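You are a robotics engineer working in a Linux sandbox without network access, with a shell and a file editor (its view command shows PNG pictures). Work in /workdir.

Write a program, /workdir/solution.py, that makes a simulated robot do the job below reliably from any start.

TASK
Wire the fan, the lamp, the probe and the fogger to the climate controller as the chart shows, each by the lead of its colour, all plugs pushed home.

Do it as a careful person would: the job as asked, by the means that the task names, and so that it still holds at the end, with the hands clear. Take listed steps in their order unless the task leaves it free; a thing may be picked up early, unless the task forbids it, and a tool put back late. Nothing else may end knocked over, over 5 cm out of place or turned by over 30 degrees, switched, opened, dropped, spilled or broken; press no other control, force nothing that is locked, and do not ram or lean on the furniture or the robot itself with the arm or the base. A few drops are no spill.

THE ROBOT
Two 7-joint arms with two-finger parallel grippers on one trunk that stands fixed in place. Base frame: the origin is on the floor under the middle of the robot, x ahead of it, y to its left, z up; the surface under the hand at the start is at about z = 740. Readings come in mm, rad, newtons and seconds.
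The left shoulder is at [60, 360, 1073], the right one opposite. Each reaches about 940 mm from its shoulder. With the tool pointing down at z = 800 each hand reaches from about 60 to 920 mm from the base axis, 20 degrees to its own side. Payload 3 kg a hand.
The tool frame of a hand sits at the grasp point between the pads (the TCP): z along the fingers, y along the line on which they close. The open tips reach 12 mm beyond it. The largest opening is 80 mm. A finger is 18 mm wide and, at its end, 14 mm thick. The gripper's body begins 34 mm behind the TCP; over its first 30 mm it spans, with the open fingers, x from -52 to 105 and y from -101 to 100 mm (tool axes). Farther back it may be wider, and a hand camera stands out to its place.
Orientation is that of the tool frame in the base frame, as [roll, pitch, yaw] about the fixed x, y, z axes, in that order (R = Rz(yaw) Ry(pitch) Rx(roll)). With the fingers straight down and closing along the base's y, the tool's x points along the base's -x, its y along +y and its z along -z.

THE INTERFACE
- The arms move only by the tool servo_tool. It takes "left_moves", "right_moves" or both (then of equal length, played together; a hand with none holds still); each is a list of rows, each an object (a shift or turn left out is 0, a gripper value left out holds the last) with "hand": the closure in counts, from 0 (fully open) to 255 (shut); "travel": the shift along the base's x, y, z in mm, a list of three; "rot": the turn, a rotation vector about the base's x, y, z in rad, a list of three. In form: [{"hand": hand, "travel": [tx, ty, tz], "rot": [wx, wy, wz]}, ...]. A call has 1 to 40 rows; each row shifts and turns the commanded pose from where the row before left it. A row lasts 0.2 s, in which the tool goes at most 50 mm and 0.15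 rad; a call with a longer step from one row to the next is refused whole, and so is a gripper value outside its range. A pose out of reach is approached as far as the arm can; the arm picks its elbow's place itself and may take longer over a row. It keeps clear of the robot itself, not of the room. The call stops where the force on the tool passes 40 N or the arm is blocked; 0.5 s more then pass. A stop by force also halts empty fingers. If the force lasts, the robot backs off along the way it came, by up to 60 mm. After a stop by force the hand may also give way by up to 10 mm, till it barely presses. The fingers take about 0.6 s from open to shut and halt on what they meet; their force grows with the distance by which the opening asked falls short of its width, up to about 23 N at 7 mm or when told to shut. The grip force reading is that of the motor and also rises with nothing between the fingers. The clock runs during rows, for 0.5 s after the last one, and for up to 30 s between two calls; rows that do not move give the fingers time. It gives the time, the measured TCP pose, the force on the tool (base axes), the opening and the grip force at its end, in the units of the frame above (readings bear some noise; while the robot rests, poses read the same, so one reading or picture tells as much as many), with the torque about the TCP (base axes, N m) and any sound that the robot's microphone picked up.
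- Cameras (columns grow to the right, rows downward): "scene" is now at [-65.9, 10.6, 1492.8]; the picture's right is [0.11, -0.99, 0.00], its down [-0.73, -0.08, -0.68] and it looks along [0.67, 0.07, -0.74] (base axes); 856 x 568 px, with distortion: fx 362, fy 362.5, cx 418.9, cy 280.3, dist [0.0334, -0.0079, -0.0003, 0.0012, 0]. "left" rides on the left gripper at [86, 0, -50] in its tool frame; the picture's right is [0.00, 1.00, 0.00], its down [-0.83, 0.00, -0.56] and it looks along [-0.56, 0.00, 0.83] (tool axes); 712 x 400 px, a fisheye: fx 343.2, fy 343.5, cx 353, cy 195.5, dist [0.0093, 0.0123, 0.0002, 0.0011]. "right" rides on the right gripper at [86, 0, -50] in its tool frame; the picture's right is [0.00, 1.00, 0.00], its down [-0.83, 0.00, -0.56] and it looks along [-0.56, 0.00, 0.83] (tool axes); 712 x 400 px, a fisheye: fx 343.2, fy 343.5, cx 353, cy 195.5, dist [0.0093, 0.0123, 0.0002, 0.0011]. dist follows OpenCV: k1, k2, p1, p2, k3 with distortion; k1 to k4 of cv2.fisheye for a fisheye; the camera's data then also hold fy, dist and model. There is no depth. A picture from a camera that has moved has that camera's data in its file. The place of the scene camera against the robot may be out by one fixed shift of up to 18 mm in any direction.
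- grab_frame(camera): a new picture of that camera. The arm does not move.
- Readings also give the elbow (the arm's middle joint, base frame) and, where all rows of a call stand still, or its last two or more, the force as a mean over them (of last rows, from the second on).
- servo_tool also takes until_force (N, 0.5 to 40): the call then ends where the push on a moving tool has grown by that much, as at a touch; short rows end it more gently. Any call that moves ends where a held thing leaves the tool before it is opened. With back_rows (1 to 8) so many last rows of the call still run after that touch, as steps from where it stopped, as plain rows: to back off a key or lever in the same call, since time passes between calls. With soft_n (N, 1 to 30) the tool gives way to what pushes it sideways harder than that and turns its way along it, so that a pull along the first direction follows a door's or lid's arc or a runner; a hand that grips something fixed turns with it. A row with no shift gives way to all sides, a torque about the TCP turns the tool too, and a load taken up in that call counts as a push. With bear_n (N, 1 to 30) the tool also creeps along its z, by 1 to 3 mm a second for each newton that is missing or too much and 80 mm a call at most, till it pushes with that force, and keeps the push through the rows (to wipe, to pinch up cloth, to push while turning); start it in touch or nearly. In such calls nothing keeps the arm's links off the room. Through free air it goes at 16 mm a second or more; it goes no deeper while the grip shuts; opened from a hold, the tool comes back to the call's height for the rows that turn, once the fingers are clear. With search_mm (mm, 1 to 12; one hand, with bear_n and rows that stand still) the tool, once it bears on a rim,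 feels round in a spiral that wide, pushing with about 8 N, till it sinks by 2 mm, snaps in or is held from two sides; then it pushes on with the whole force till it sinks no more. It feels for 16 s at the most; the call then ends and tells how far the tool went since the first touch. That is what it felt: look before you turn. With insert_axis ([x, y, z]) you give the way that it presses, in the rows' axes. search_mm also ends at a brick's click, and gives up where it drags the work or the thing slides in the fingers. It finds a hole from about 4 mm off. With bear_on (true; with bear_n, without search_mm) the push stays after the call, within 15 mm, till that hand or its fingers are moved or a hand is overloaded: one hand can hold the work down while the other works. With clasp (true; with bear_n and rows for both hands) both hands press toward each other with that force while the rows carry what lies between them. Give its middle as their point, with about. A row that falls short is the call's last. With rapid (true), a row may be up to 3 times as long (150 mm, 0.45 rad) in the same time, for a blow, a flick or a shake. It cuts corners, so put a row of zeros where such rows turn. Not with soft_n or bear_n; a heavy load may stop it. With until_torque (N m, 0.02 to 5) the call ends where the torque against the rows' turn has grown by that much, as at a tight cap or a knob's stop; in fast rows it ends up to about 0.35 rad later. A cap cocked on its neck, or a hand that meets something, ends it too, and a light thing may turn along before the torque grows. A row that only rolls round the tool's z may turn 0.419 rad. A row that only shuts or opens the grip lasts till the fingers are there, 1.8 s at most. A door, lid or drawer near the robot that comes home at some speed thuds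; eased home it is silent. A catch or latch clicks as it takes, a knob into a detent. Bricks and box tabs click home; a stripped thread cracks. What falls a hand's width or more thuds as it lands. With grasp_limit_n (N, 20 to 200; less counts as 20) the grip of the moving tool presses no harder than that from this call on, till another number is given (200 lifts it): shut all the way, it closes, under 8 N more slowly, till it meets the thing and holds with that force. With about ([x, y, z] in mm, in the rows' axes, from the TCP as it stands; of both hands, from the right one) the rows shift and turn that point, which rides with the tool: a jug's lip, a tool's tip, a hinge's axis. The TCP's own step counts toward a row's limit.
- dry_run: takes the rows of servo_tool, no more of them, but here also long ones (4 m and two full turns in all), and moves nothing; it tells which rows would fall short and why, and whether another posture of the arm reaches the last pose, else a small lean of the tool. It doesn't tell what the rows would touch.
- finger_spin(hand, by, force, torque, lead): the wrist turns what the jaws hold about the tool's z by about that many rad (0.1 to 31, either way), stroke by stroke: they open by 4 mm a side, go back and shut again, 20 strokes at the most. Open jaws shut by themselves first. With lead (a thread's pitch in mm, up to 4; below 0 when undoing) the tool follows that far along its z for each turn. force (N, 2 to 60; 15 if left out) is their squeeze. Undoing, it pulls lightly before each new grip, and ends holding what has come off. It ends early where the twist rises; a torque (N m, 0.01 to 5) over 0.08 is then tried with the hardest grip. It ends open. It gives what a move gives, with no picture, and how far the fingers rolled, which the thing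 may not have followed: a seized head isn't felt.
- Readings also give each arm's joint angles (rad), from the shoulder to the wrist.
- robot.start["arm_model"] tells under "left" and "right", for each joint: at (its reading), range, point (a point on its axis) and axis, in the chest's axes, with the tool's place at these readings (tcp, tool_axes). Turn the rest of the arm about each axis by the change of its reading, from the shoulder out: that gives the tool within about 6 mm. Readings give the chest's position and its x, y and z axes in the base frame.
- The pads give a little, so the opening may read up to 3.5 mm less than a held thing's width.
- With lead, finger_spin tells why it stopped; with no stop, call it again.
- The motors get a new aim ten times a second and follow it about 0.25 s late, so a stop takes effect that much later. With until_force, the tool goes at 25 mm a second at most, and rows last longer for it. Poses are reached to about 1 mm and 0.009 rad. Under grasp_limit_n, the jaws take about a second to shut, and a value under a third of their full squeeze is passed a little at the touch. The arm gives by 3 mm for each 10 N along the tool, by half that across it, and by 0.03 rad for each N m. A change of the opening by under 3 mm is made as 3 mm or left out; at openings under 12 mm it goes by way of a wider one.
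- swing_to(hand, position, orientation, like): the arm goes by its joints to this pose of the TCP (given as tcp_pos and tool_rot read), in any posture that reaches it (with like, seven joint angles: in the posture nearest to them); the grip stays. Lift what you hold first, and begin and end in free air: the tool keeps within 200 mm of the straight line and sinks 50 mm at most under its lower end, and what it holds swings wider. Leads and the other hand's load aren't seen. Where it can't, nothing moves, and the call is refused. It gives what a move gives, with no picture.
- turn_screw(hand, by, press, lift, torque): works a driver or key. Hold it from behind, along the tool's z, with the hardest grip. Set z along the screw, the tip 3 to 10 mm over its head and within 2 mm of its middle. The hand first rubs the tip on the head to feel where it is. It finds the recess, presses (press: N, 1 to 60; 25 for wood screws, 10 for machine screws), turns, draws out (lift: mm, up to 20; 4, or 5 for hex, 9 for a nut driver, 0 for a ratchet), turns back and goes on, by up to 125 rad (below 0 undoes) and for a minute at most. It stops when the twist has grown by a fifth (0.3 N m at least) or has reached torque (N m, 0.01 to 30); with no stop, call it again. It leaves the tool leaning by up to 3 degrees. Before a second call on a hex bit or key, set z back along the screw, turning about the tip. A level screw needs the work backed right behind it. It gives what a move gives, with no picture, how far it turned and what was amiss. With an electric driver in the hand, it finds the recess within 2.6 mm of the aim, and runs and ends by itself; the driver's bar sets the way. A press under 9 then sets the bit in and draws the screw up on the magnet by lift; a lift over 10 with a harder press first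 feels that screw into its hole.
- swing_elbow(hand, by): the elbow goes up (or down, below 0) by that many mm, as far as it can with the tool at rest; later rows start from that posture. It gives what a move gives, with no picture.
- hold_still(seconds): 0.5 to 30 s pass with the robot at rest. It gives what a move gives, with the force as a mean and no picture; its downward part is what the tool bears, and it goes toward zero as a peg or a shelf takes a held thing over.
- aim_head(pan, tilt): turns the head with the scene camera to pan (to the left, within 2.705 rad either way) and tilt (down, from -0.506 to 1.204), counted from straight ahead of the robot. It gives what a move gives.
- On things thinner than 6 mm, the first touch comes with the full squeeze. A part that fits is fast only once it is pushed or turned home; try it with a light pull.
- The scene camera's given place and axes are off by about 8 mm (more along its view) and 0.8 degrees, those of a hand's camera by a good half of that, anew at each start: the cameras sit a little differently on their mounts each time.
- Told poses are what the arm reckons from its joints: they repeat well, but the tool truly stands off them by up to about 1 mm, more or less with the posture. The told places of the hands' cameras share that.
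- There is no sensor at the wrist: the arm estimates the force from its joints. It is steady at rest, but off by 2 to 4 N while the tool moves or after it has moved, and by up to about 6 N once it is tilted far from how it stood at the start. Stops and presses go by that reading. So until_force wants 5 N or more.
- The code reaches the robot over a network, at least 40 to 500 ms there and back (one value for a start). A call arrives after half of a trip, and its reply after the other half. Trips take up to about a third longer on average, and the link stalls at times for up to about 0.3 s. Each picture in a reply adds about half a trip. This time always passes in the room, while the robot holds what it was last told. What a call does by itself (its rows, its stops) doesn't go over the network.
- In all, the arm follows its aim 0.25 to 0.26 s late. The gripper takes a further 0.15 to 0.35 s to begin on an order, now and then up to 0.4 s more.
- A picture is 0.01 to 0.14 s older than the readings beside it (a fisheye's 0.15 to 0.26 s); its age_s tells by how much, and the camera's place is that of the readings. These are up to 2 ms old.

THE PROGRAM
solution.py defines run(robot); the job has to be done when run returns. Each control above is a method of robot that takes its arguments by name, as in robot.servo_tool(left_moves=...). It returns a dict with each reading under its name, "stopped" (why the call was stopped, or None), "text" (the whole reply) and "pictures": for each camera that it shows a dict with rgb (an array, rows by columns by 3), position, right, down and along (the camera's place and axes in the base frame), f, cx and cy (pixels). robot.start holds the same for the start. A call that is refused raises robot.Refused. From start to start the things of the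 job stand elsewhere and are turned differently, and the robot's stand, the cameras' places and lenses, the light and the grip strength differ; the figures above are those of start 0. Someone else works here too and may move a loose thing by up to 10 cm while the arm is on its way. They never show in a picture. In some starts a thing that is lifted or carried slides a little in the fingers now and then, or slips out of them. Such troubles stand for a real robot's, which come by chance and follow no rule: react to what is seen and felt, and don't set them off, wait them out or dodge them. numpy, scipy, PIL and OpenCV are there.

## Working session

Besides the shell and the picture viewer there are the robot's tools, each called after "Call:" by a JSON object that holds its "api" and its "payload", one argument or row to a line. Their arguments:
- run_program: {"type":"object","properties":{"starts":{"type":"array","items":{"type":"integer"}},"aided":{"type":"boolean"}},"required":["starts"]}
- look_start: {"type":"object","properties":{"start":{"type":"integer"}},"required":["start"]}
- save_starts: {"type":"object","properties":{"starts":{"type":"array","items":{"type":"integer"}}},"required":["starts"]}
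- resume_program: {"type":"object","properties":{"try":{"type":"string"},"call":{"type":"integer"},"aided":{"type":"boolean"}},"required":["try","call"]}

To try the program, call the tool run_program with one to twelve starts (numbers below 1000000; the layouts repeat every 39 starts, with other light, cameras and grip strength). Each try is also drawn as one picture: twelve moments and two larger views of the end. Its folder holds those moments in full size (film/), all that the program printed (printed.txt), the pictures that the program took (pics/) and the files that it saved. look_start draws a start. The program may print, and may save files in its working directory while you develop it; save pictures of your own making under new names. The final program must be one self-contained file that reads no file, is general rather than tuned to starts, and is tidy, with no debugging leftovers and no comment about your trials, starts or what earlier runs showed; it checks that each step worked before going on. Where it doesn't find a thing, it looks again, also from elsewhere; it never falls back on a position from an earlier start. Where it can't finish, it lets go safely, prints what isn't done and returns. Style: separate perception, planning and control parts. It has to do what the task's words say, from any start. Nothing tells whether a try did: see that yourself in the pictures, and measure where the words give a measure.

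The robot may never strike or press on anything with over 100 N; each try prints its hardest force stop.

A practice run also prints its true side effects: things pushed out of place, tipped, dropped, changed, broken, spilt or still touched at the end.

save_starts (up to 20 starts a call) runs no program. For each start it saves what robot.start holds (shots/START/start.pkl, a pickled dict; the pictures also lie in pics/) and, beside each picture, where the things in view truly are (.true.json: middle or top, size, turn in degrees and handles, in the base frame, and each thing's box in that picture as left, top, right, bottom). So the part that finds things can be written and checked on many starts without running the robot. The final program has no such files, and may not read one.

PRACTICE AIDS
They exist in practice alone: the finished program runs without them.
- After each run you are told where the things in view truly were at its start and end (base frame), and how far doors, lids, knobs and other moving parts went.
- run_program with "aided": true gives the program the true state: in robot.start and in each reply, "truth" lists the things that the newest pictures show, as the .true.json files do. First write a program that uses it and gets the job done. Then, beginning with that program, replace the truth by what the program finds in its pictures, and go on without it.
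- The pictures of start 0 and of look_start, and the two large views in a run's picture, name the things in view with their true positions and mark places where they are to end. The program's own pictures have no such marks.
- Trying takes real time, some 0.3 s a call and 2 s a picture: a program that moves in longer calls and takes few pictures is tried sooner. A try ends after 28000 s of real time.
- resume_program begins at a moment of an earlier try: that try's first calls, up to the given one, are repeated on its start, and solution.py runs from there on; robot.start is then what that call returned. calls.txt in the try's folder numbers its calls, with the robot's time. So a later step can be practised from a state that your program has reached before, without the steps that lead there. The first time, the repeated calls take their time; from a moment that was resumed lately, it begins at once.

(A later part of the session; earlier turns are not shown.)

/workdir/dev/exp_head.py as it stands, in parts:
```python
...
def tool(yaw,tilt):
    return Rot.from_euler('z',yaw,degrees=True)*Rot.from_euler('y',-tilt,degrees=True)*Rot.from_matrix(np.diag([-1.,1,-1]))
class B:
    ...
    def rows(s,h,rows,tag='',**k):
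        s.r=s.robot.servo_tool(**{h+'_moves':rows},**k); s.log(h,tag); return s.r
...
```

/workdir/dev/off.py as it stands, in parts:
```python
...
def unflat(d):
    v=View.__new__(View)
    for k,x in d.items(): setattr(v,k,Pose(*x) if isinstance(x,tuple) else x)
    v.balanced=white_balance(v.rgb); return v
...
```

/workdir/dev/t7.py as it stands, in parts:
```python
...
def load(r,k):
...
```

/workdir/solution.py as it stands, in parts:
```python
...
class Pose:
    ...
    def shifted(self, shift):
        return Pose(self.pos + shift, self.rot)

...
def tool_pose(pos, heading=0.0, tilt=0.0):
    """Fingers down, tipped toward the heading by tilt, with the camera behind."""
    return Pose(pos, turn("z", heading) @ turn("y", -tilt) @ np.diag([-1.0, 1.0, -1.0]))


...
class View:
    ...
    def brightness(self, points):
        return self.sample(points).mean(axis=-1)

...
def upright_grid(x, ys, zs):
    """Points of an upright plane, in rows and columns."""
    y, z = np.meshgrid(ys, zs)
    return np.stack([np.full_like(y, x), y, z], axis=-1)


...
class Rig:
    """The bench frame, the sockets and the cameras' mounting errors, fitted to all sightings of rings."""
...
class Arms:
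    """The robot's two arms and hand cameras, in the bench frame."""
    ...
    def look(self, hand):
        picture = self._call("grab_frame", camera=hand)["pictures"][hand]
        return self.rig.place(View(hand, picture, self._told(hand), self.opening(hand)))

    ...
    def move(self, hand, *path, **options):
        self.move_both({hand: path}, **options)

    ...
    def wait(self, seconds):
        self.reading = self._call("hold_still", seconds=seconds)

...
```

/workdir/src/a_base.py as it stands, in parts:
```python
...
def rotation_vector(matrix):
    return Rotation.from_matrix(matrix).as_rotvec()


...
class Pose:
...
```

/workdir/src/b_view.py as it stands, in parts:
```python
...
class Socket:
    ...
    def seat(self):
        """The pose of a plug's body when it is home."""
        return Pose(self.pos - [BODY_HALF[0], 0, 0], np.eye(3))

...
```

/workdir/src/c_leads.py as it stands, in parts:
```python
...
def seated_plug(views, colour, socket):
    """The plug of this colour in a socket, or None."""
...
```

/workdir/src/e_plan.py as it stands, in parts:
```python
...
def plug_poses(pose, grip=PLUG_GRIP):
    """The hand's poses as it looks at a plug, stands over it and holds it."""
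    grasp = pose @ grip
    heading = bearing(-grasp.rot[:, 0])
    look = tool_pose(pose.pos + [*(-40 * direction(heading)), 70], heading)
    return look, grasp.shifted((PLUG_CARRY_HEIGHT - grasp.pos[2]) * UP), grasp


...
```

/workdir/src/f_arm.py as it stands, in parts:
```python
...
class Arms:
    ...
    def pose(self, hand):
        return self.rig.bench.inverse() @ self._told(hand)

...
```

```bash
cd /workdir && cat > dev/t15.py <<'E'
exec(open('/workdir/dev/off.py').read())
r=sys.argv[1]; rows={}
for f in sorted(glob.glob(f'/workdir/runs/{r}/seat*.pkl'),key=lambda f:int(f.split('seat')[1][:-4])):
    d=pickle.load(open(f,'rb')); v=unflat(d['view']); B=Pose(*d['bench']); s=Socket(d['socket'],True)
    p=seated_plug([v],d['colour'],s); q=B@s.seat()
    t=min([t for t in d['truth'] if t['name']==d['colour']+' plug'],key=lambda t:np.linalg.norm(t['centre']-q.pos))
    row=(f.split('/')[-1][:-4],v.hand[0],p.pose.pos-s.seat().pos,v.gripper.pos-plug_poses(s.seat())[0].pos,np.degrees(rotation_vector(v.gripper.rot@plug_poses(s.seat())[0].rot.T)),t['centre'])
    L=rows.setdefault((d['colour'],round(s.pos[1])),[])
    if not L or not np.allclose(L[-1][2],row[2]): L.append(row)
for k,L in rows.items():
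    if k[0] in sys.argv[2:]:
        print(k)
        for row in L: print('  ',*row)
E
python dev/t15.py 024_start60 blue red; grep -n "^## holds" -B3 runs/024_start60/log.txt | sed -n 1,12p | cut -c1-200
```

```text
('red', -174)
   seat01 r [ 1.5  0.1 -1.2] [ 0.3 -0.   0.5] [-0.  -0.   0.2] [721.0, -135.0, 772.0]
   seat09 r [ 1.1 -0.2 -2. ] [ 0.9 -0.  -0.3] [-0.   0.3 -0.1] [721.0, -135.0, 772.0]
   seat29 r [ 1.1 -0.2 -2.5] [0.8 0.5 0.1] [ 0.2 -0.1 -0.1] [721.0, -135.0, 772.0]
   seat52 r [ 1.2  0.2 -1.1] [0.2 0.4 0.4] [ 0.3  0.2 -0.3] [721.0, -135.0, 772.0]
   seat70 r [ 1.2 -0.1 -1.3] [ 1.  -0.4  0.3] [0.2 0.1 0.3] [721.0, -135.0, 772.0]
   seat88 r [ 1.4  0.5 -1.7] [-0.3 -1.  -0.6] [0.3 0.2 0.4] [721.0, -135.0, 772.0]
   seat106 r [ 1.2 -0.2 -1.2] [-0.3 -0.2  0.5] [ 0.  -0.2 -0.4] [721.0, -135.0, 772.0]
   seat124 r [ 1.4 -0.1 -1.8] [ 0.7  1.  -0.4] [ 0.1 -0.1 -0.1] [721.0, -135.0, 772.0]
   seat144 r [ 0.9  0.  -1.5] [0.4 0.8 0. ] [ 0.2 -0.  -0. ] [721.0, -135.0, 772.0]
('red', -65)
   seat02 r [-0.3  0.  -0. ] [0.4 0.2 1.4] [ 0.1 -0.1  0.1] [721.0, -26.0, 772.0]
   seat11 r [-1.4 -0.2 -0.1] [-0.2  0.2  0.7] [-0.1  0.2  0.2] [721.0, -26.0, 772.0]
   seat31 r [-2.3  0.4 -0.1] [0.1 0.3 0.6] [ 0.1 -0.  -0.1] [721.0, -26.0, 772.0]
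   seat45 r [-1.2 -0.7 -0. ] [-2.1  0.7  0. ] [-0.2  0.3  0.4] [721.0, -26.0, 772.0]
   seat46 r [-0.7 -0.3 -0. ] [-1.   0.9  1.1] [-0.1  0.  -0.1] [721.0, -26.0, 772.0]
   seat62 r [-1.   0.9 -0. ] [-0.5 -0.6 -0.2] [ 0.1  0.2 -0.1] [721.0, -26.0, 772.0]
   seat78 r [-0.2  0.2 -0. ] [-0.3 -0.1 -0.4] [ 0.1 -0.2 -0.2] [721.0, -26.0, 772.0]
   seat96 r [-1.6 -0.4 -0.1] [-0.5 -0.6  0.2] [0.2 0.1 0. ] [721.0, -26.0, 772.0]
   seat114 r [-2.7 -0.8 -0.1] [ 0.4 -0.4 -0.8] [ 0.1 -0.  -0.4] [721.0, -26.0, 772.0]
   seat122 r [-1.8 -0.2 -0.1] [-3.9 -1.2 -0.5] [-0.4  0.2 -0.2] [721.0, -26.0, 772.0]
   seat123 r [ 0.5 -0.5 -0. ] [-0.5 -0.4  0.1] [ 0.1 -0.1  0.3] [721.0, -26.0, 772.0]
   seat138 r [-2.  -0.4 -0.1] [1.2 0.7 0.2] [ 0.6  0.4 -0. ] [721.0, -26.0, 772.0]
   seat140 r [-1.9 -0.3 -0. ] [-1.6 -0.2  0.6] [ 0.5  0.3 -0.1] [721.0, -26.0, 772.0]
   seat141 r [-0.9 -0.  -0.1] [ 0.1 -0.2  0.1] [0.1 0.  0. ] [721.0, -26.0, 772.0]
   seat156 r [-1.3 -0.3 -0.1] [-0.3  1.   0.5] [ 0.   0.2 -0.3] [721.0, -26.0, 772.0]
('blue', 176)
   seat07 l [-1.  -0.  -0.1] [0.4 1.2 0.1] [-0.2  0.1 -0.1] [721.0, 215.0, 772.0]
   seat21 l [-2.9  0.3 -0.1] [-0.3 -0.4 -0.1] [-0.1 -0.4  0.2] [721.0, 215.0, 772.0]
   seat25 l [-1.4  0.5 -0.2] [-2.1  0.9 -0.8] [ 0.1  0.3 -0.1] [721.0, 215.0, 772.0]
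   seat26 l [-0.4  0.  -0.2] [ 0.5 -0.6  0.1] [ 0.5 -0.4 -0. ] [721.0, 215.0, 772.0]
   seat41 l [-3.5  0.2 -0.2] [ 0.1 -0.4 -0.4] [0.3 0.  0. ] [721.0, 215.0, 772.0]
   seat50 l [-1.9  0.1 -0.2] [ 1.7 -1.2 -0.2] [-0.2  0.2 -0.1] [721.0, 215.0, 772.0]
   seat51 l [-1.1 -0.6 -0.1] [0.6 0.6 0.3] [-0.1  0.  -0.1] [721.0, 215.0, 772.0]
   seat66 l [-2.1  0.1 -0.1] [-0.1  0.2  0.1] [ 0.1  0.2 -0.2] [721.0, 215.0, 772.0]
   seat82 l [-1.8  0.1 -0.4] [ 0.7  0.2 -0.1] [-0.   0.1  0.3] [721.0, 215.0, 772.0]
   seat98 l [-1.4 -0.2 -0.8] [ 0.4  0.7 -0.8] [ 0.3 -0.2  0.2] [721.0, 215.0, 772.0]
   seat116 l [-2.1 -0.1 -0.3] [-0.1  0.3  0.1] [ 0.2  0.1 -0.2] [721.0, 215.0, 772.0]
   seat132 l [-2.  -0.2 -0.1] [-0.6 -0.4 -0.6] [ 0.5 -0.  -0.2] [721.0, 215.0, 772.0]
   seat152 l [-0.9  0.1 -0.4] [-0.8 -0.2 -0. ] [-0.3 -0.2 -0. ] [721.0, 215.0, 772.0]
('blue', 67)
   seat08 l [-1.  -0.6 -0.1] [-0.4 -0.6  0.2] [-0.1 -0.3  0. ] [721.0, 106.0, 772.0]
   seat23 l [-2.4 -0.5 -0.3] [ 0.9 -0.1  0.1] [ 0.1  0.2 -0. ] [721.0, 106.0, 772.0]
   seat27 l [-1.8  0.  -0.3] [ 0.9 -0.9 -0.7] [-0.2  0.2 -0. ] [721.0, 106.0, 772.0]
   seat28 l [-1.9 -0.6 -0.2] [-0.2 -0.7 -0.4] [-0.2 -0.2 -0.4] [721.0, 106.0, 772.0]
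   seat43 l [-3.1 -0.3 -0.3] [-0.6 -1.  -0.9] [ 0.3  0.4 -0. ] [721.0, 106.0, 772.0]
   seat60 l [-3.7 -0.4 -0.2] [-0.4 -0.6 -1.2] [-0.2 -0.   0.3] [721.0, 106.0, 772.0]
   seat68 l [-2.2 -0.3 -0.1] [-3.1 -0.6 -0.3] [ 0.1  0.5 -0.1] [721.0, 106.0, 772.0]
   seat69 l [-1.7 -0.5 -0.2] [-0.3  0.3  0. ] [0.2 0.  0. ] [721.0, 106.0, 772.0]
   seat84 l [-2.5 -0.5 -0.2] [1.  0.2 0. ] [-0.   0.1 -0.4] [721.0, 106.0, 772.0]
   seat100 l [-3.7 -0.4 -0.4] [ 0.7  0.2 -0.6] [ 0.  -0.2 -0. ] [721.0, 106.0, 772.0]
   seat104 l [-2.1 -0.4 -0.2] [-3.8 -0.9  0.2] [ 0.2  0.2 -0. ] [721.0, 106.0, 772.0]
   seat105 l [-1.5 -0.3 -0.1] [-0.6 -0.5  0.6] [-0.2 -0.3  0.4] [721.0, 106.0, 772.0]
   seat120 l [-2.4 -0.3 -0.2] [ 0.4 -0.1 -0.5] [-0.2  0.1  0.2] [721.0, 106.0, 772.0]
   seat136 l [-2.7 -0.  -0.3] [-0.5  0.8  0.7] [ 0.  -0.3 -0.1] [721.0, 106.0, 772.0]
   seat142 l [-2.7 -0.3 -0.2] [ 0.9 -0.6  0.1] [-0.  -0.2  0.2] [721.0, 106.0, 772.0]
   seat143 l [-1.6 -0.8 -0.2] [-0.3  0.3  0.5] [ 0.2 -0.4  0. ] [721.0, 106.0, 772.0]
   seat158 l [-2.8 -0.5 -0.1] [ 0.6 -0.4 -0.3] [ 0.1 -0.2  0.1] [721.0, 106.0, 772.0]
381-325 509.0 servo_tool {'right_moves': 9} ([586.1, -162.5, 1040.5], [-1.8, -0.5, 0.2], 23.6) Er[ 196 -301 1364]J[ 30 12 -12 105  7 77 15]  right joints allow a turn about the tool's z of: [1.745, -3
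382-326 511.9 servo_tool {'left_moves': 11, 'right_moves': 11} ([450.1, 499.7, 1039.7], [-2.3, 0.0, 0.7], 80.0) ([450.2, -500.5, 1039.5], [-1.6, -0.8, 1.6], 23.6) El[ 68 373 1399]J[-10 -13 -8 135 -6 7
383-## seat red -174 [ 1.1 -0.2 -2. ] true [ 0.7 -0.2  0.1  0.3]
384:## holds red -0.5
--
388-329 519.2 servo_tool {'right_moves': 10} ([585.9, -161.6, 1040.2], [0.8, -0.2, 0.8], 23.6) Er[ 197 -302 1364]J[ 29 12 -11 105  7 77 15]  right joints allow a turn about the tool's z of: [1.745, -3
389-330 522.1 servo_tool {'left_moves': 11, 'right_moves': 11} ([449.8, 499.9, 1040.2], [-2.3, -0.1, -0.1], 80.0) ([449.5, -499.8, 1039.7], [-0.8, 1.9, 1.2], 23.6) El[ 68 372 1399]J[-10 -13 -8 135 -6 
390-## seat red -65 [-1.4 -0.2 -0.1] true [ 0.7 -0.   0.3  0.3]
391:## holds red -1.1
--
395-333 530.2 servo_tool {'left_moves': 11} ([583.7, 238.5, 1040.0], [-0.7, 1.7, -0.8], 24.2) El[ 186 338 1373]J[ 5  8  7 110  2 76 12]  left joints allow a turn about the tool's z of: [3.84, -1.745]
396-334 532.8 servo_tool {'left_moves': 9, 'right_moves': 9} ([449.5, 500.5, 1040.4], [-1.6, -0.2, -0.4], 24.2) ([450.3, -500.6, 1040.0], [0.5, 0.3, 2.1], 23.6) El[ 68 373 1399]J[ -9 -13 -8 135 -7 72 
```

```bash
cd /workdir && cat > dev/settle_test.py <<'E'

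def run(robot):
    arms=Arms(robot,Rig()); h='left'
    goal=tool_pose([681,215,842]); pics=[]
    def shots(tag):
        for k in range(3):
            v=arms.look(h); pics.append((tag,k,v))
            if k: arms.wait(1.0)
    arms.move(h,goal.shifted([0,0,150]),opening=24)
    for rep in range(2):
        arms.move(h,goal); shots('above')
        arms.move(h,goal.shifted([12,0,-25]),speed=100); arms.move(h,goal,speed=100); shots('below')
        arms.move(h,goal.shifted([-100,0,200])); arms.move(h,goal.shifted([0,0,150]))
    def patch(v): return v.brightness(upright_grid(735.0,215+np.arange(-30,30,.1),np.arange(760,810,.1))).astype(np.float32)
    ref=patch(pics[0][2]); w=cv2.createHanningWindow(ref.shape[::-1],cv2.CV_32F)
    for tag,k,v in pics:
        M=np.eye(2,3,dtype=np.float32); cv2.findTransformECC(ref,patch(v),M,cv2.MOTION_TRANSLATION,(3,100,1e-6),None,11)
        print(tag,k,'face shift y,z',np.round(M[:,2]*.1,2),'tcp',np.round(v.tool.pos-goal.pos,2),'cam',np.round(v.told.pos-pics[0][2].told.pos,2),np.round(np.degrees(rotation_vector(v.told.rot@pics[0][2].told.rot.T)),2))
E
cat src/*.py dev/settle_test.py > solution.py
```

```text
(no output)
```

Call:
{"api": "run_program", "payload": {
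  "starts": [60],
  "aided": true
}}

```text
start 60: the program ran to its end; ended at 30 s after 31 calls; force stops 0; side effects: none; picture: runs/025_start60/film.png
truly, at the start (base frame, mm): blue lead middle [538.0, -314.0, 743.0]; blue plug middle [611.0, -204.0, 747.0], turned -60.0 degrees; blue plug middle [670.0, -308.0, 747.0], turned -60.0 degrees; yellow lead middle [567.0, 164.0, 743.0]; yellow plug middle [698.0, 182.0, 747.0], turned -109.0 degrees; yellow plug middle [659.0, 69.0, 747.0], turned -109.0 degrees; green lead middle [454.0, 274.0, 743.0]; green plug middle [572.0, 337.0, 747.0], turned -89.0 degrees; green plug middle [575.0, 217.0, 747.0], turned -90.0 degrees; red lead middle [587.0, -53.0, 743.0]; red plug middle [711.0, -9.0, 747.0], turned -97.0 degrees; red plug middle [696.0, -128.0, 747.0], turned -97.0 degrees; stock orchid middle [886.0, -484.0, 858.0], turned -70.0 degrees
truly, at the end (base frame, mm): blue lead middle [538.0, -314.0, 743.0]; blue plug middle [611.0, -204.0, 747.0], turned -60.0 degrees; blue plug middle [670.0, -308.0, 747.0], turned -60.0 degrees; yellow lead middle [567.0, 164.0, 743.0]; yellow plug middle [698.0, 182.0, 747.0], turned -109.0 degrees; yellow plug middle [659.0, 69.0, 747.0], turned -109.0 degrees; green lead middle [454.0, 274.0, 743.0]; green plug middle [572.0, 337.0, 747.0], turned -89.0 degrees; green plug middle [575.0, 217.0, 747.0], turned -90.0 degrees; red lead middle [587.0, -53.0, 743.0]; red plug middle [711.0, -9.0, 747.0], turned -97.0 degrees; red plug middle [696.0, -128.0, 747.0], turned -97.0 degrees; stock orchid middle [886.0, -484.0, 858.0], turned -70.0 degrees
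above 0 face shift y,z [-0. -0.] tcp [-0.4 -0.4  0.4] cam [0. 0. 0.] [0. 0. 0.]
above 1 face shift y,z [-0.19  1.06] tcp [-0.4 -0.4  0.4] cam [ 0.  -0.1  0. ] [-0.01 -0.02 -0.  ]
above 2 face shift y,z [-0.14  2.21] tcp [-0.3 -0.4  0.5] cam [0.4 0.  0.2] [-0.01 -0.02  0.01]
below 0 face shift y,z [-0.54  1.96] tcp [0.  0.  0.5] cam [0.8 0.  0.5] [-0.5   0.3   0.04]
below 1 face shift y,z [-0.55  1.93] tcp [0.  0.  0.5] cam [0.8 0.  0.6] [-0.5   0.3   0.04]
below 2 face shift y,z [-0.41  2.13] tcp [-0.1 -0.1  0.3] cam [0.8 0.  0.5] [-0.5   0.31  0.03]
above 0 face shift y,z [-0.37  1.  ] tcp [ 0.  -0.2  0.8] cam [ 0.6 -0.6  0.5] [-0.02  0.16  0.07]
above 1 face shift y,z [-0.49  2.01] tcp [ 0.  -0.2  0.8] cam [ 0.7 -0.6  0.5] [-0.02  0.15  0.07]
above 2 face shift y,z [-0.45  2.12] tcp [ 0.1 -0.3  0.9] cam [ 0.7 -0.6  0.6] [-0.02  0.16  0.08]
below 0 face shift y,z [-0.46  2.41] tcp [-0.7  0.4 -0.5] cam [ 0.1  1.  -0.9] [-0.04  0.01 -0.42]
below 1 face shift y,z [-0.4   2.09] tcp [-0.7  0.4 -0.5] cam [ 0.1  1.  -0.9] [-0.04  0.03 -0.43]
below 2 face shift y,z [-0.27  2.15] tcp [-0.7  0.3 -0.6] cam [ 0.1  1.  -0.9] [-0.04  0.04 -0.43]
```

```bash
cd /workdir && for r in 024_start48 024_start60; do grep -B7 "under the fingers" runs/$r/log.txt | sed -E 's/E[lr]\[[^]]*\]J\[[^]]*\]//g; s/(left|right) joints allow[^]]*\]//' | cut -c1-220; done; grep -n "E[lr]\[ *[-0-9]* *-\?5[0-9][0-9] " runs/024_start59/log.txt | sed -E 's/(left|right) joints allow[^]]*\]//'| cut -c1-220
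```

```text
## over -0.3 -0.7 0.7 -0.6 -0.3 -1.5 0.3 -0.2
641 1085.3 servo_tool {'right_moves': 17} ([729.0, -194.4, 841.0], [-0.6, 0.7, -0.6], 23.8)   
642 grab right
## seat green -282 [-0.9 -0.6 -1. ] true [-0.3  1.1 -1.4  1.1]
643 1087.2 servo_tool {'right_moves': 6} ([762.2, -194.0, 814.5], [-0.6, 0.9, -1.2], 23.8)   
644 1088.2 servo_tool {'right_moves': 2} ([762.5, -195.1, 797.4], [-0.7, 0.1, -1.7], 23.8)   
645 1089.9 servo_tool {'right_moves': 8, 'until_force': 8.0} ([762.7, -194.1, 790.3], [-3.2, 1.2, -1.3], 23.8)  STOP stopped in row 6 (right hand): the force on the tool changed by as much as was asked; the commanded pos
## !! green lead, reseat: something is under the fingers
## over -1.0 -1.1 1.0 -0.3 -1.1 -0.8 0.4 0.4
471 763.2 servo_tool {'right_moves': 15} ([681.7, -245.3, 842.3], [-0.1, 0.7, 1.7], 24.2)   
472 grab right
## seat green -284 [-2.1  0.4 -0.1] true [ 1.  -0.7  0.5  0.3]
473 765.1 servo_tool {'right_moves': 6} ([711.9, -245.6, 814.9], [-1.6, 0.9, 1.6], 24.2)   
474 766.0 servo_tool {'right_moves': 2} ([713.0, -245.8, 800.8], [-4.4, 0.7, 4.1], 24.2)   
475 767.4 servo_tool {'right_moves': 9, 'until_force': 8.0} ([713.5, -244.9, 799.7], [-2.7, 0.8, 1.1], 24.2)  STOP stopped in row 4 (right hand): the force on the tool changed by as much as was asked; the commanded pose 
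## !! green lead, reseat: something is under the fingers
351:301 579.8 servo_tool {'left_moves': 4} ([455.2, 466.5, 770.9], [-0.6, -0.7, 1.3], 24.4) El[ 192 521 1324]J[ 115 -27 -141 147 -58  20 -65]  
352:302 582.1 servo_tool {'left_moves': 8, 'until_force': 8.0} ([455.2, 466.1, 752.8], [-2.1, -1.0, 1.4], 24.4) El[ 202 536 1309]J[ 117 -31 -144 145 -65  20 -60]  
353:303 583.4 servo_tool {'left_moves': 1} ([455.1, 466.4, 752.5], [-2.2, -1.1, 1.2], 2.8) El[ 202 536 1309]J[ 117 -31 -144 145 -65  20 -60]  
```

```bash
cd /workdir && cat build.sh && wc -l src/*.py && cat src/a_base.py src/f_arm.py
```

```text
#!/bin/sh
cd /workdir
if [ "$1" = final ]; then cat src/*.py > solution.py; else cat src/*.py dev/dbg.py dev/hooks.py > solution.py; fi
python -m py_compile solution.py && rm -rf __pycache__
  126 src/a_base.py
  332 src/b_view.py
  341 src/c_leads.py
   58 src/d_kin.py
  421 src/e_plan.py
  135 src/f_arm.py
  302 src/g_job.py
 1715 total
"""Wire the fan, lamp, probe and fogger to the climate controller as the chart shows.

The hand cameras find the sockets and read their labels and the chart. The
leads are then wired one by one, always the uppermost first; a lead that is in
the way or out of reach is carried elsewhere by its cord.

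Lengths are in mm and angles in rad. Once the sockets are found, all poses are
in the bench frame: its origin is on the table under the middle of the
controller's front, x points into the devices, y along their row and z up.
"""
import copy
import itertools
from collections import Counter
from dataclasses import dataclass, field

import cv2
import numpy as np
from scipy import ndimage
from scipy.optimize import least_squares, linear_sum_assignment
from scipy.spatial import ConvexHull, KDTree
from scipy.spatial.transform import Rotation

HANDS = ("left", "right")
SIDE = {"left": 1.0, "right": -1.0}
PORTS = ("FAN", "LAMP", "PROBE", "FOG")
HUES = {"red": 2.0, "yellow": 46.0, "green": 138.0, "blue": 220.0}
LEAST_SATURATION = {"red": 0.3, "yellow": 0.3, "green": 0.17, "blue": 0.27}
COLOURS = tuple(HUES)
TABLE_Z = 740.0

# The parts.
SOCKET_HEIGHT = 32.0
RING_RADIUS = 8.0
BODY_HALF = np.array([14.0, 7.0, 7.0])
BODY_ROUNDING = 1.5
BOOT_END = 24.0
PIN_LENGTH = 14.0
CORD_RADIUS = 2.25
CORD_LENGTH = 400.0

# The gripper.
FULL_OPENING = 80.0
FINGER_THICKNESS = 14.0
FINGER_HALF_WIDTH = 9.0
FINGER_REACH = 12.3

UP = np.array([0.0, 0.0, 1.0])


class Trouble(Exception):
    """A step did not work; the job goes on with a fresh look."""


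# --------------------------------------------------------------------------
# Geometry
# --------------------------------------------------------------------------

def turn(axis, angle):
    return Rotation.from_euler(axis, angle).as_matrix()


def rotation_vector(matrix):
    return Rotation.from_matrix(matrix).as_rotvec()


def wrap(angle):
    return (angle + np.pi) % (2 * np.pi) - np.pi


def direction(heading):
    return np.stack([np.cos(heading), np.sin(heading)], axis=-1)


def bearing(vector):
    return np.arctan2(vector[1], vector[0])


def distances(points, others):
    """From each point to the nearest of the others."""
    return KDTree(others).query(points)[0] if len(others) and len(points) else np.full(len(points), np.inf)


def within_hull(points, corners, margin):
    sides = ConvexHull(corners).equations
    return (points @ sides[:, :2].T + sides[:, 2]).max(axis=1) < margin


@dataclass
class Pose:
    pos: np.ndarray
    rot: np.ndarray

    def __post_init__(self):
        self.pos = np.asarray(self.pos, float)

    def __matmul__(self, other):
        return Pose(self.apply(other.pos), self.rot @ other.rot)

    def apply(self, points):
        return np.asarray(points, float) @ self.rot.T + self.pos

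    def inverse(self):
        return Pose(-self.pos @ self.rot, self.rot.T)

    def shifted(self, shift):
        return Pose(self.pos + shift, self.rot)

    def gap(self, other):
        """Distance and angle to another pose."""
        return (np.linalg.norm(other.pos - self.pos),
                np.linalg.norm(rotation_vector(other.rot @ self.rot.T)))

    @property
    def heading(self):
        return bearing(self.rot[:, 0])


def tool_pose(pos, heading=0.0, tilt=0.0):
    """Fingers down, tipped toward the heading by tilt, with the camera behind."""
    return Pose(pos, turn("z", heading) @ turn("y", -tilt) @ np.diag([-1.0, 1.0, -1.0]))


def patch_points(centre, heading, along, across):
    """A grid of points in the plane around a centre, turned to a heading."""
    a, b = np.meshgrid(along, across)
    return centre + a.reshape(-1, 1) * direction(heading) + b.reshape(-1, 1) * direction(heading + np.pi / 2)


# --------------------------------------------------------------------------
# Control: arms and cameras
# --------------------------------------------------------------------------

# How far a hand may go to the other side while the other is parked, and to its own.
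FARTHEST_ACROSS = 280.0
FARTHEST_OUT = 520.0
WRIST = np.array([0.0, 0.0, -220.0])
NEWTONS_PER_MM = 4.0


class Arms:
    """The robot's two arms and hand cameras, in the bench frame."""

    def __init__(self, robot, rig):
        self.robot, self.rig, self.reading = robot, rig, robot.start
        self.sounds = []
        chest = Pose(robot.start["chest position"], np.array(robot.start["chest axes"]).T)
        self.kinematics = {hand: Kinematics(robot.start["arm_model"][hand], chest) for hand in HANDS}

    def _told(self, hand):
        return Pose(self.reading[f"{hand}_tcp_pos"], turn("xyz", self.reading[f"{hand}_tool_rot"]))

    def _call(self, control, **arguments):
        try:
            return getattr(self.robot, control)(**arguments)
        except self.robot.Refused as refusal:
            raise Trouble(f"{control} was refused: {refusal}") from refusal

    def pose(self, hand):
        return self.rig.bench.inverse() @ self._told(hand)

    def opening(self, hand):
        return self.reading[f"{hand}_grip_width"]

    def reaches(self, hand, *poses):
        poses = [self.rig.bench @ pose for pose in poses]
        sideways = SIDE[hand] * np.array([pose.apply([0 * WRIST, WRIST])[:, 1] for pose in poses])
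        return (-FARTHEST_ACROSS < sideways.min() and sideways.max() < FARTHEST_OUT
                and all(self.kinematics[hand].reaches(pose) for pose in poses))

    def heard(self, sound):
        return any(sound in line for line in self.sounds)

    def look(self, hand):
        picture = self._call("grab_frame", camera=hand)["pictures"][hand]
        return self.rig.place(View(hand, picture, self._told(hand), self.opening(hand)))

    def _rows(self, hand, path, speed):
        rows, here = [], self.pose(hand)
        for there in path:
            travel = self.rig.bench.rot @ (there.pos - here.pos)
            rot = self.rig.bench.rot @ rotation_vector(there.rot @ here.rot.T)
            count = int(max(np.linalg.norm(travel) / (0.2 * speed), np.linalg.norm(rot) / 0.12)) + 1
            rows += [{"travel": list(travel / count), "rot": list(rot / count)} for _ in range(count)]
            here = there
        return rows

    def _play(self, rows, **options):
        """Play rows for one or both hands; tells whether they ran to their end."""
        length = max(len(part) for part in rows.values())
        rows = {hand: part + [{}] * (length - len(part)) for hand, part in rows.items()}
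        for start in range(0, length, 40):
            calls = {f"{hand}_moves": part[start:start + 40] for hand, part in rows.items()}
            self.reading = self._call("servo_tool", **calls, **options)
            self.sounds += [line for line in self.reading["text"].splitlines() if line.startswith("heard")]
            if self.reading["stopped"]:
                return False
        return True

    def move_both(self, paths, speed=200.0, opening=None):
        """Move hands through lists of poses, and make sure that they arrive."""
        rows = {hand: self._rows(hand, path, speed) + [{}] for hand, path in paths.items()}
        if opening is not None:
            for part in rows.values():
                part[0] = {**part[0], "hand": closure(opening)}
        if not self._play(rows):
            raise Trouble(self.reading["stopped"])
        for hand, path in paths.items():
            distance, angle = self.pose(hand).gap(path[-1])
            if distance > 6.0 or angle > 0.06:
                raise Trouble(f"the {hand} hand fell short by {distance:.0f} mm and {angle:.2f} rad")

    def move(self, hand, *path, **options):
        self.move_both({hand: path}, **options)

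    def feel(self, hand, *path, force=8.0, speed=20.0):
        """Move slowly until the force on the tool grows; tells whether it did."""
        return not self._play({hand: self._rows(hand, path, speed)}, until_force=force)

    def nudge(self, hand, shift):
        """Shift the arm's aim, which in a push lies ahead of the tool; tells whether nothing stopped that."""
        return self._play({hand: [{"travel": list(self.rig.bench.rot @ shift)}]})

    def wait(self, seconds):
        self.reading = self._call("hold_still", seconds=seconds)

    def grip(self, hand, opening):
        """Open or shut the fingers, once more if a push on the hand halts them."""
        rows = {hand: [{"hand": closure(opening)}]}
        if not self._play(rows):
            self._play(rows)

    def search(self, hand):
        """Bear lightly toward the devices and feel round for a hole."""
        self._play({hand: [{}] * 4}, bear_n=12.0, search_mm=4.0, insert_axis=list(self.rig.bench.rot[:, 0]))

    def push(self, hand, force, farthest):
        """Push toward the devices step by step, up to a force or a farthest x, and ease off again."""
        aim = self.pose(hand).pos[0]
        for _ in range(14):
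            missing = force + self.rig.bench.rot[:, 0] @ self.reading[f"{hand}_ft_force"]
            if missing < 0 or self.pose(hand).pos[0] > farthest:
                break
            step = min(1.0 + missing / NEWTONS_PER_MM, 4.0)
            aim = aim + step if self.nudge(hand, [step, 0, 0]) else self.pose(hand).pos[0]
        self.nudge(hand, [self.pose(hand).pos[0] + 1.0 - aim, 0, 0])

    def twisted(self, hand):
        """Whether the arm has wound itself up, so that its elbow might swing far out."""
        return (np.abs(self.reading[f"{hand}_joint angles"])[[2, 4]] > [0.6, 1.5]).any()

    def swing(self, hand, pose):
        """Go to a pose in free air by the joints, into the plain posture."""
        target = self.rig.bench @ pose
        joints = self.kinematics[hand].posture(target)
        options = {} if joints is None else {"like": list(joints)}
        self.reading = self._call("swing_to", hand=hand, position=list(target.pos), **options,
                                  orientation=list(Rotation.from_matrix(target.rot).as_euler("xyz")))


def closure(opening):
    return int(round(255 * (1 - opening / FULL_OPENING)))
```

```bash
cd /workdir && cat src/g_job.py
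```

```text
# --------------------------------------------------------------------------
# Control: looking round
# --------------------------------------------------------------------------

# Stations of the left hand as (x, y, z, heading, tilt in degrees); the right hand's mirror them.
# The first ones and the parking place are in the base frame.
FIRST_STATIONS = [(500, 200, 910, 0, 15), (450, 150, 950, -15, 15), (560, 250, 950, 15, 10), (420, 230, 900, 0, 10)]
PARKED = (450, 500, 1040, 0, -15)
RING_STATIONS = [(-150, 170, 130, 0, 15), (-110, 240, 100, 0, 28), (-90, 150, 150, -35, 0), (-120, 190, 130, 35, 15)]
SPARE_RING_STATIONS = [(-120, 280, 120, 0, 15), (-130, 150, 110, -20, 20), (-170, 220, 170, 10, 10)]
CHART_STATIONS = [(-140, 160, 300, -20, 45), (-110, 130, 270, -20, 45), (-160, 180, 330, -15, 40)]
TABLE_STATION = (-150, 200, 300, 0, -15)
SPARE_TABLE_STATIONS = [(-170, 260, 280, -20, -20), (-130, 170, 260, 15, -20)]
TABLE_AREA = ((-480, -600), (90, 590))
TRAVEL_HEIGHT = 250.0


def station(hand, x, y, z, heading, tilt):
    return tool_pose([x, SIDE[hand] * y, z], SIDE[hand] * np.radians(heading), np.radians(tilt))


class Scout:
    """Takes the hands through free air, and to where their cameras see the things."""

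    def __init__(self, arms):
        self.arms, self.rig = arms, arms.rig

    def go_over(self, hand, pose, opening):
        """Go to a pose near the table from above."""
        above = [p.shifted(max(TRAVEL_HEIGHT - p.pos[2], 0.0) * UP) for p in (self.arms.pose(hand), pose)]
        self.arms.move(hand, *above, pose, opening=opening)

    def withdraw(self, hand):
        """Bring a hand up to its station over the table, with the arm in its plain posture."""
        pose, goal = self.arms.pose(hand), station(hand, *TABLE_STATION)
        clear = tool_pose([min(pose.pos[0], -90), pose.pos[1], TRAVEL_HEIGHT], bearing(-pose.rot[:, 0]))
        try:
            self.arms.move(hand, *([pose.shifted(50 * UP), clear] if pose.pos[2] < TRAVEL_HEIGHT else []), goal)
        except Trouble:
            if self.arms.pose(hand).pos[2] < TRAVEL_HEIGHT - 100:
                raise
        if self.arms.twisted(hand) or self.arms.pose(hand).gap(goal)[0] > 10:
            self.arms.swing(hand, goal)

    def park(self):
        paths = {hand: [self.rig.bench.inverse() @ station(hand, *PARKED)] for hand in HANDS}
        if any(self.arms.pose(hand).gap(path[0])[0] > 10 for hand, path in paths.items()):
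            self.arms.move_both(paths)

    def _look_from(self, values):
        """Both cameras' views from a station, or from as near to it as the hands come."""
        try:
            self.arms.move_both({hand: [station(hand, *values)] for hand in HANDS}, opening=FULL_OPENING)
        except Trouble as trouble:
            print(f"on the way to look: {trouble}")
        return [self.arms.look(hand) for hand in HANDS]

    def _look_down(self):
        """Views from the station over the table."""
        views = self._look_from(TABLE_STATION)
        for hand in HANDS:
            if self.arms.twisted(hand):
                self.arms.swing(hand, station(hand, *TABLE_STATION))
        return views

    def _find_bench(self):
        for values in FIRST_STATIONS:
            views = self._look_from(values)
            for view in views:
                frame = controller_frame(rings_over_table(view, TABLE_Z))
                if frame:
                    self.rig.bench = frame
                    return views
        raise Trouble("the controller was not found")

    def _find_sockets(self):
        views = self._find_bench()
        for view in views:
            self.rig.add(view)
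        for count, values in enumerate(RING_STATIONS + SPARE_RING_STATIONS, 1):
            views += self._look_from(values)
            for view in views[-2:]:
                self.rig.add(view)
            sockets = self.rig.sockets()
            if count >= len(RING_STATIONS) and read_labels(sockets, views):
                return sockets
        raise Trouble("the sockets and their labels could not be made out")

    def find_targets(self):
        """The two sockets that the chart gives to each colour."""
        sockets = self._find_sockets()
        self._look_down()
        for values in CHART_STATIONS:
            chart = first(read_chart(view) for view in self._look_from(values))
            if chart:
                return {colour: [s for s in sockets if s.port == port] for port, colour in chart.items()}
        raise Trouble("the chart could not be read")

    def _look_again(self, seating):
        self.go_over(seating.hand, plug_poses(seating.plug.socket.seat())[0], GRASP_OPENING)
        view = self.arms.look(seating.hand)
        self.withdraw(seating.hand)
        self.park()
        return view

    def find_leads(self, planner):
        """Look over the table, and further while a lead is not made out. Ends with the hands parked."""
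        views = self._look_down()
        self.park()
        views += [self.arms.look(hand) for hand in HANDS]
        leads = leads_in(views, planner.targets, TABLE_AREA)
        seatings = planner.to_confirm(leads)
        for seating in seatings:
            views.append(self._look_again(seating))
            if not seating.holds(views[-1]):
                print(f"{seating.colour} lead: its plug has come loose in {seating.plug.socket}")
                planner.note_loose(seating)
        if seatings:
            leads = leads_in(views, planner.targets, TABLE_AREA)
        for values in SPARE_TABLE_STATIONS:
            if not all(lead.made_out for lead in leads):
                views += self._look_from(values)
                leads = leads_in(views, planner.targets, TABLE_AREA)
        self.park()
        return leads


# --------------------------------------------------------------------------
# Control: handling plugs and cords
# --------------------------------------------------------------------------

PLUG_WIDTH = (12.0, 14.3)
CORD_WIDTH = (0.8, 7.0)
PUSHES = (24.0, 30.0, 30.0)


class Handler:
    """Carries out the planner's steps; each raises Trouble as soon as a part of it has not worked."""

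    def __init__(self, arms, scout):
        self.arms, self.scout = arms, scout

    def do(self, step):
        """Take a step; gives the seating if it was to wire a plug."""
        return {Wiring: self._wire, Moving: self._move, Carrying: self._carry}[type(step)](step)

    def let_go(self, hand):
        """Put down what the hand may hold, clear of the devices, and open it."""
        if CORD_WIDTH[0] < self.arms.opening(hand) < GRASP_OPENING - 3:
            pose = self.arms.pose(hand)
            if pose.pos[0] > HANDY_X + 15 and pose.pos[2] > PINCH_HEIGHT + 10:
                self.arms.feel(hand, pose.shifted([HANDY_X - pose.pos[0], 0, 0]), force=15)
            pose = self.arms.pose(hand)
            if pose.pos[2] > PINCH_HEIGHT + 6:
                self.arms.feel(hand, pose.shifted((PINCH_HEIGHT + 5 - pose.pos[2]) * UP))
        if self.arms.opening(hand) < GRASP_OPENING - 3:
            self.arms.grip(hand, GRASP_OPENING)

    def _come_down(self, hand, pose):
        """Lower the hand to a pose just over the table; tells whether it got there."""
        self.arms.move(hand, pose.shifted(18 * UP), speed=100)
        self.arms.feel(hand, pose, speed=12)
        return self.arms.pose(hand).pos[2] < pose.pos[2] + 2.5

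    def _take(self, hand, pose, width):
        if not self._come_down(hand, pose):
            raise Trouble("something is under the fingers")
        self.arms.grip(hand, 0)
        self._check_hold(hand, width)

    def _check_hold(self, hand, width):
        if not width[0] < self.arms.opening(hand) < width[1]:
            raise Trouble(f"it is not held well, with the fingers {self.arms.opening(hand):.1f} mm apart")

    def _carry(self, step):
        hand = step.hand
        self.scout.go_over(hand, step.pinch.shifted(70 * UP), GRASP_OPENING)
        shift = cord_shift(self.arms.look(hand), step.colour, step.stretch)
        if shift is None:
            raise Trouble("the cord is no longer where it was")
        self._take(hand, step.pinch.shifted([*shift, 0]), CORD_WIDTH)
        self.arms.move(hand, *step.path, speed=100)
        self.arms.wait(2.0)
        self._check_hold(hand, CORD_WIDTH)
        self.arms.move(hand, *step.descent[:-1], step.descent[-1].shifted(18 * UP), speed=80)
        self.arms.feel(hand, step.descent[-1])
        self.arms.grip(hand, GRASP_OPENING)

    def _take_plug(self, step, grip):
        """Look at a plug closely and grasp it where it is."""
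        hand, plug = step.hand, step.plug
        self.scout.go_over(hand, plug_poses(plug.pose, grip)[0], GRASP_OPENING)
        view = self.arms.look(hand)
        plug = seated_plug([view], step.colour, plug.socket) if plug.socket else lying_plug_near(view, step.colour, plug)
        if plug is None:
            raise Trouble("the plug is no longer where it was")
        _, above, grasp = plug_poses(plug.pose, grip)
        self.arms.move(hand, above, speed=120)
        self._take(hand, grasp, PLUG_WIDTH)
        return above

    def _move(self, step):
        hand = step.hand
        _, above, down = plug_poses(step.target, step.grip)
        self.arms.move(hand, self._take_plug(step, step.grip), above, speed=100)
        self._check_hold(hand, PLUG_WIDTH)
        self._come_down(hand, down.shifted(0.5 * UP))
        self.arms.grip(hand, GRASP_OPENING)

    def _see_held(self, step):
        self._check_hold(step.hand, PLUG_WIDTH)
        held = held_plug(self.arms.look(step.hand), step.colour, PLUG_GRIP.inverse())
        if held is None:
            raise Trouble("the plug is not seen between the fingers as it should be")
        return held

    def _push_in(self, step, as_taken, force):
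        """Push the held plug into its socket, or draw it back if it does not snap in."""
        hand = step.hand
        mouth, home = insertion_poses(step.socket, as_taken, self._see_held(step))
        self.arms.move(hand, mouth.shifted([-8, 0, 0]), speed=50)
        self.arms.sounds.clear()
        self.arms.feel(hand, mouth.shifted([4, 0, 0]), home.shifted([-4, 0, 0]), home.shifted([2, 0, 0]), speed=10)
        if force > PUSHES[0] and self.arms.pose(hand).pos[0] < home.pos[0] - 10:
            self.arms.search(hand)
        self.arms.push(hand, force, farthest=home.pos[0] + 6)
        if self.arms.heard("snap") and self.arms.pose(hand).pos[0] > home.pos[0] - 8:
            return True
        self.arms.move(hand, home.shifted([-PIN_LENGTH - 12, 0, 0]), speed=25)
        return False

    def _wire(self, step):
        hand, seat = step.hand, step.socket.seat()
        above = self._take_plug(step, PLUG_GRIP)
        as_taken = self._see_held(step)
        before = (seat @ PLUG_GRIP).shifted([-PIN_LENGTH - 12, 0, 0])
        if step.plug.socket:
            self.arms.move(hand, before, speed=25)
        else:
            self.arms.move(hand, above, before.shifted([-15, 0, PLUG_CARRY_HEIGHT - before.pos[2]]), before, speed=100)
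        if not any(self._push_in(step, as_taken, force) for force in PUSHES):
            raise Trouble("the plug did not snap in")
        self.arms.grip(hand, GRASP_OPENING)
        self.arms.nudge(hand, [-12, 0, 12])
        self.arms.move(hand, self.arms.pose(hand).shifted([-8, 0, 25]), plug_poses(seat)[0], speed=100)
        plug = seated_plug([self.arms.look(hand)], step.colour, step.socket)
        if plug is None or not plug.looks_home:
            raise Trouble("the plug is not seen in its socket")
        return Seating(hand, step.colour, plug)


# --------------------------------------------------------------------------
# The job
# --------------------------------------------------------------------------

MOST_STEPS = 60


def take_step(step, planner, handler, scout):
    try:
        planner.note_success(step, handler.do(step))
    except Trouble as trouble:
        print(f"{step.colour} lead, {step.purpose}: {trouble}")
        planner.note_setback(step)
        handler.let_go(step.hand)
    scout.withdraw(step.hand)


def clear_hands(handler, scout):
    for hand in HANDS:
        try:
            handler.let_go(hand)
            if scout.arms.pose(hand).pos[2] < TRAVEL_HEIGHT:
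                scout.withdraw(hand)
        except Trouble as trouble:
            print(f"the {hand} hand could not be drawn back: {trouble}")


def run(robot):
    arms = Arms(robot, Rig())
    scout = Scout(arms)
    handler = Handler(arms, scout)
    try:
        planner = Planner(arms.reaches, scout.find_targets())
    except Trouble as trouble:
        print(f"Not done: no lead is wired, as {trouble}.")
        return
    for _ in range(MOST_STEPS):
        try:
            step = planner.next_step(scout.find_leads(planner))
            if step is None:
                break
            take_step(step, planner, handler, scout)
        except Trouble as trouble:
            print(trouble)
            clear_hands(handler, scout)
    for colour, socket in planner.undone():
        print(f"Not done: the {colour} lead is not home in {socket}.")
    if not planner.undone():
        print("All four leads are wired.")
```

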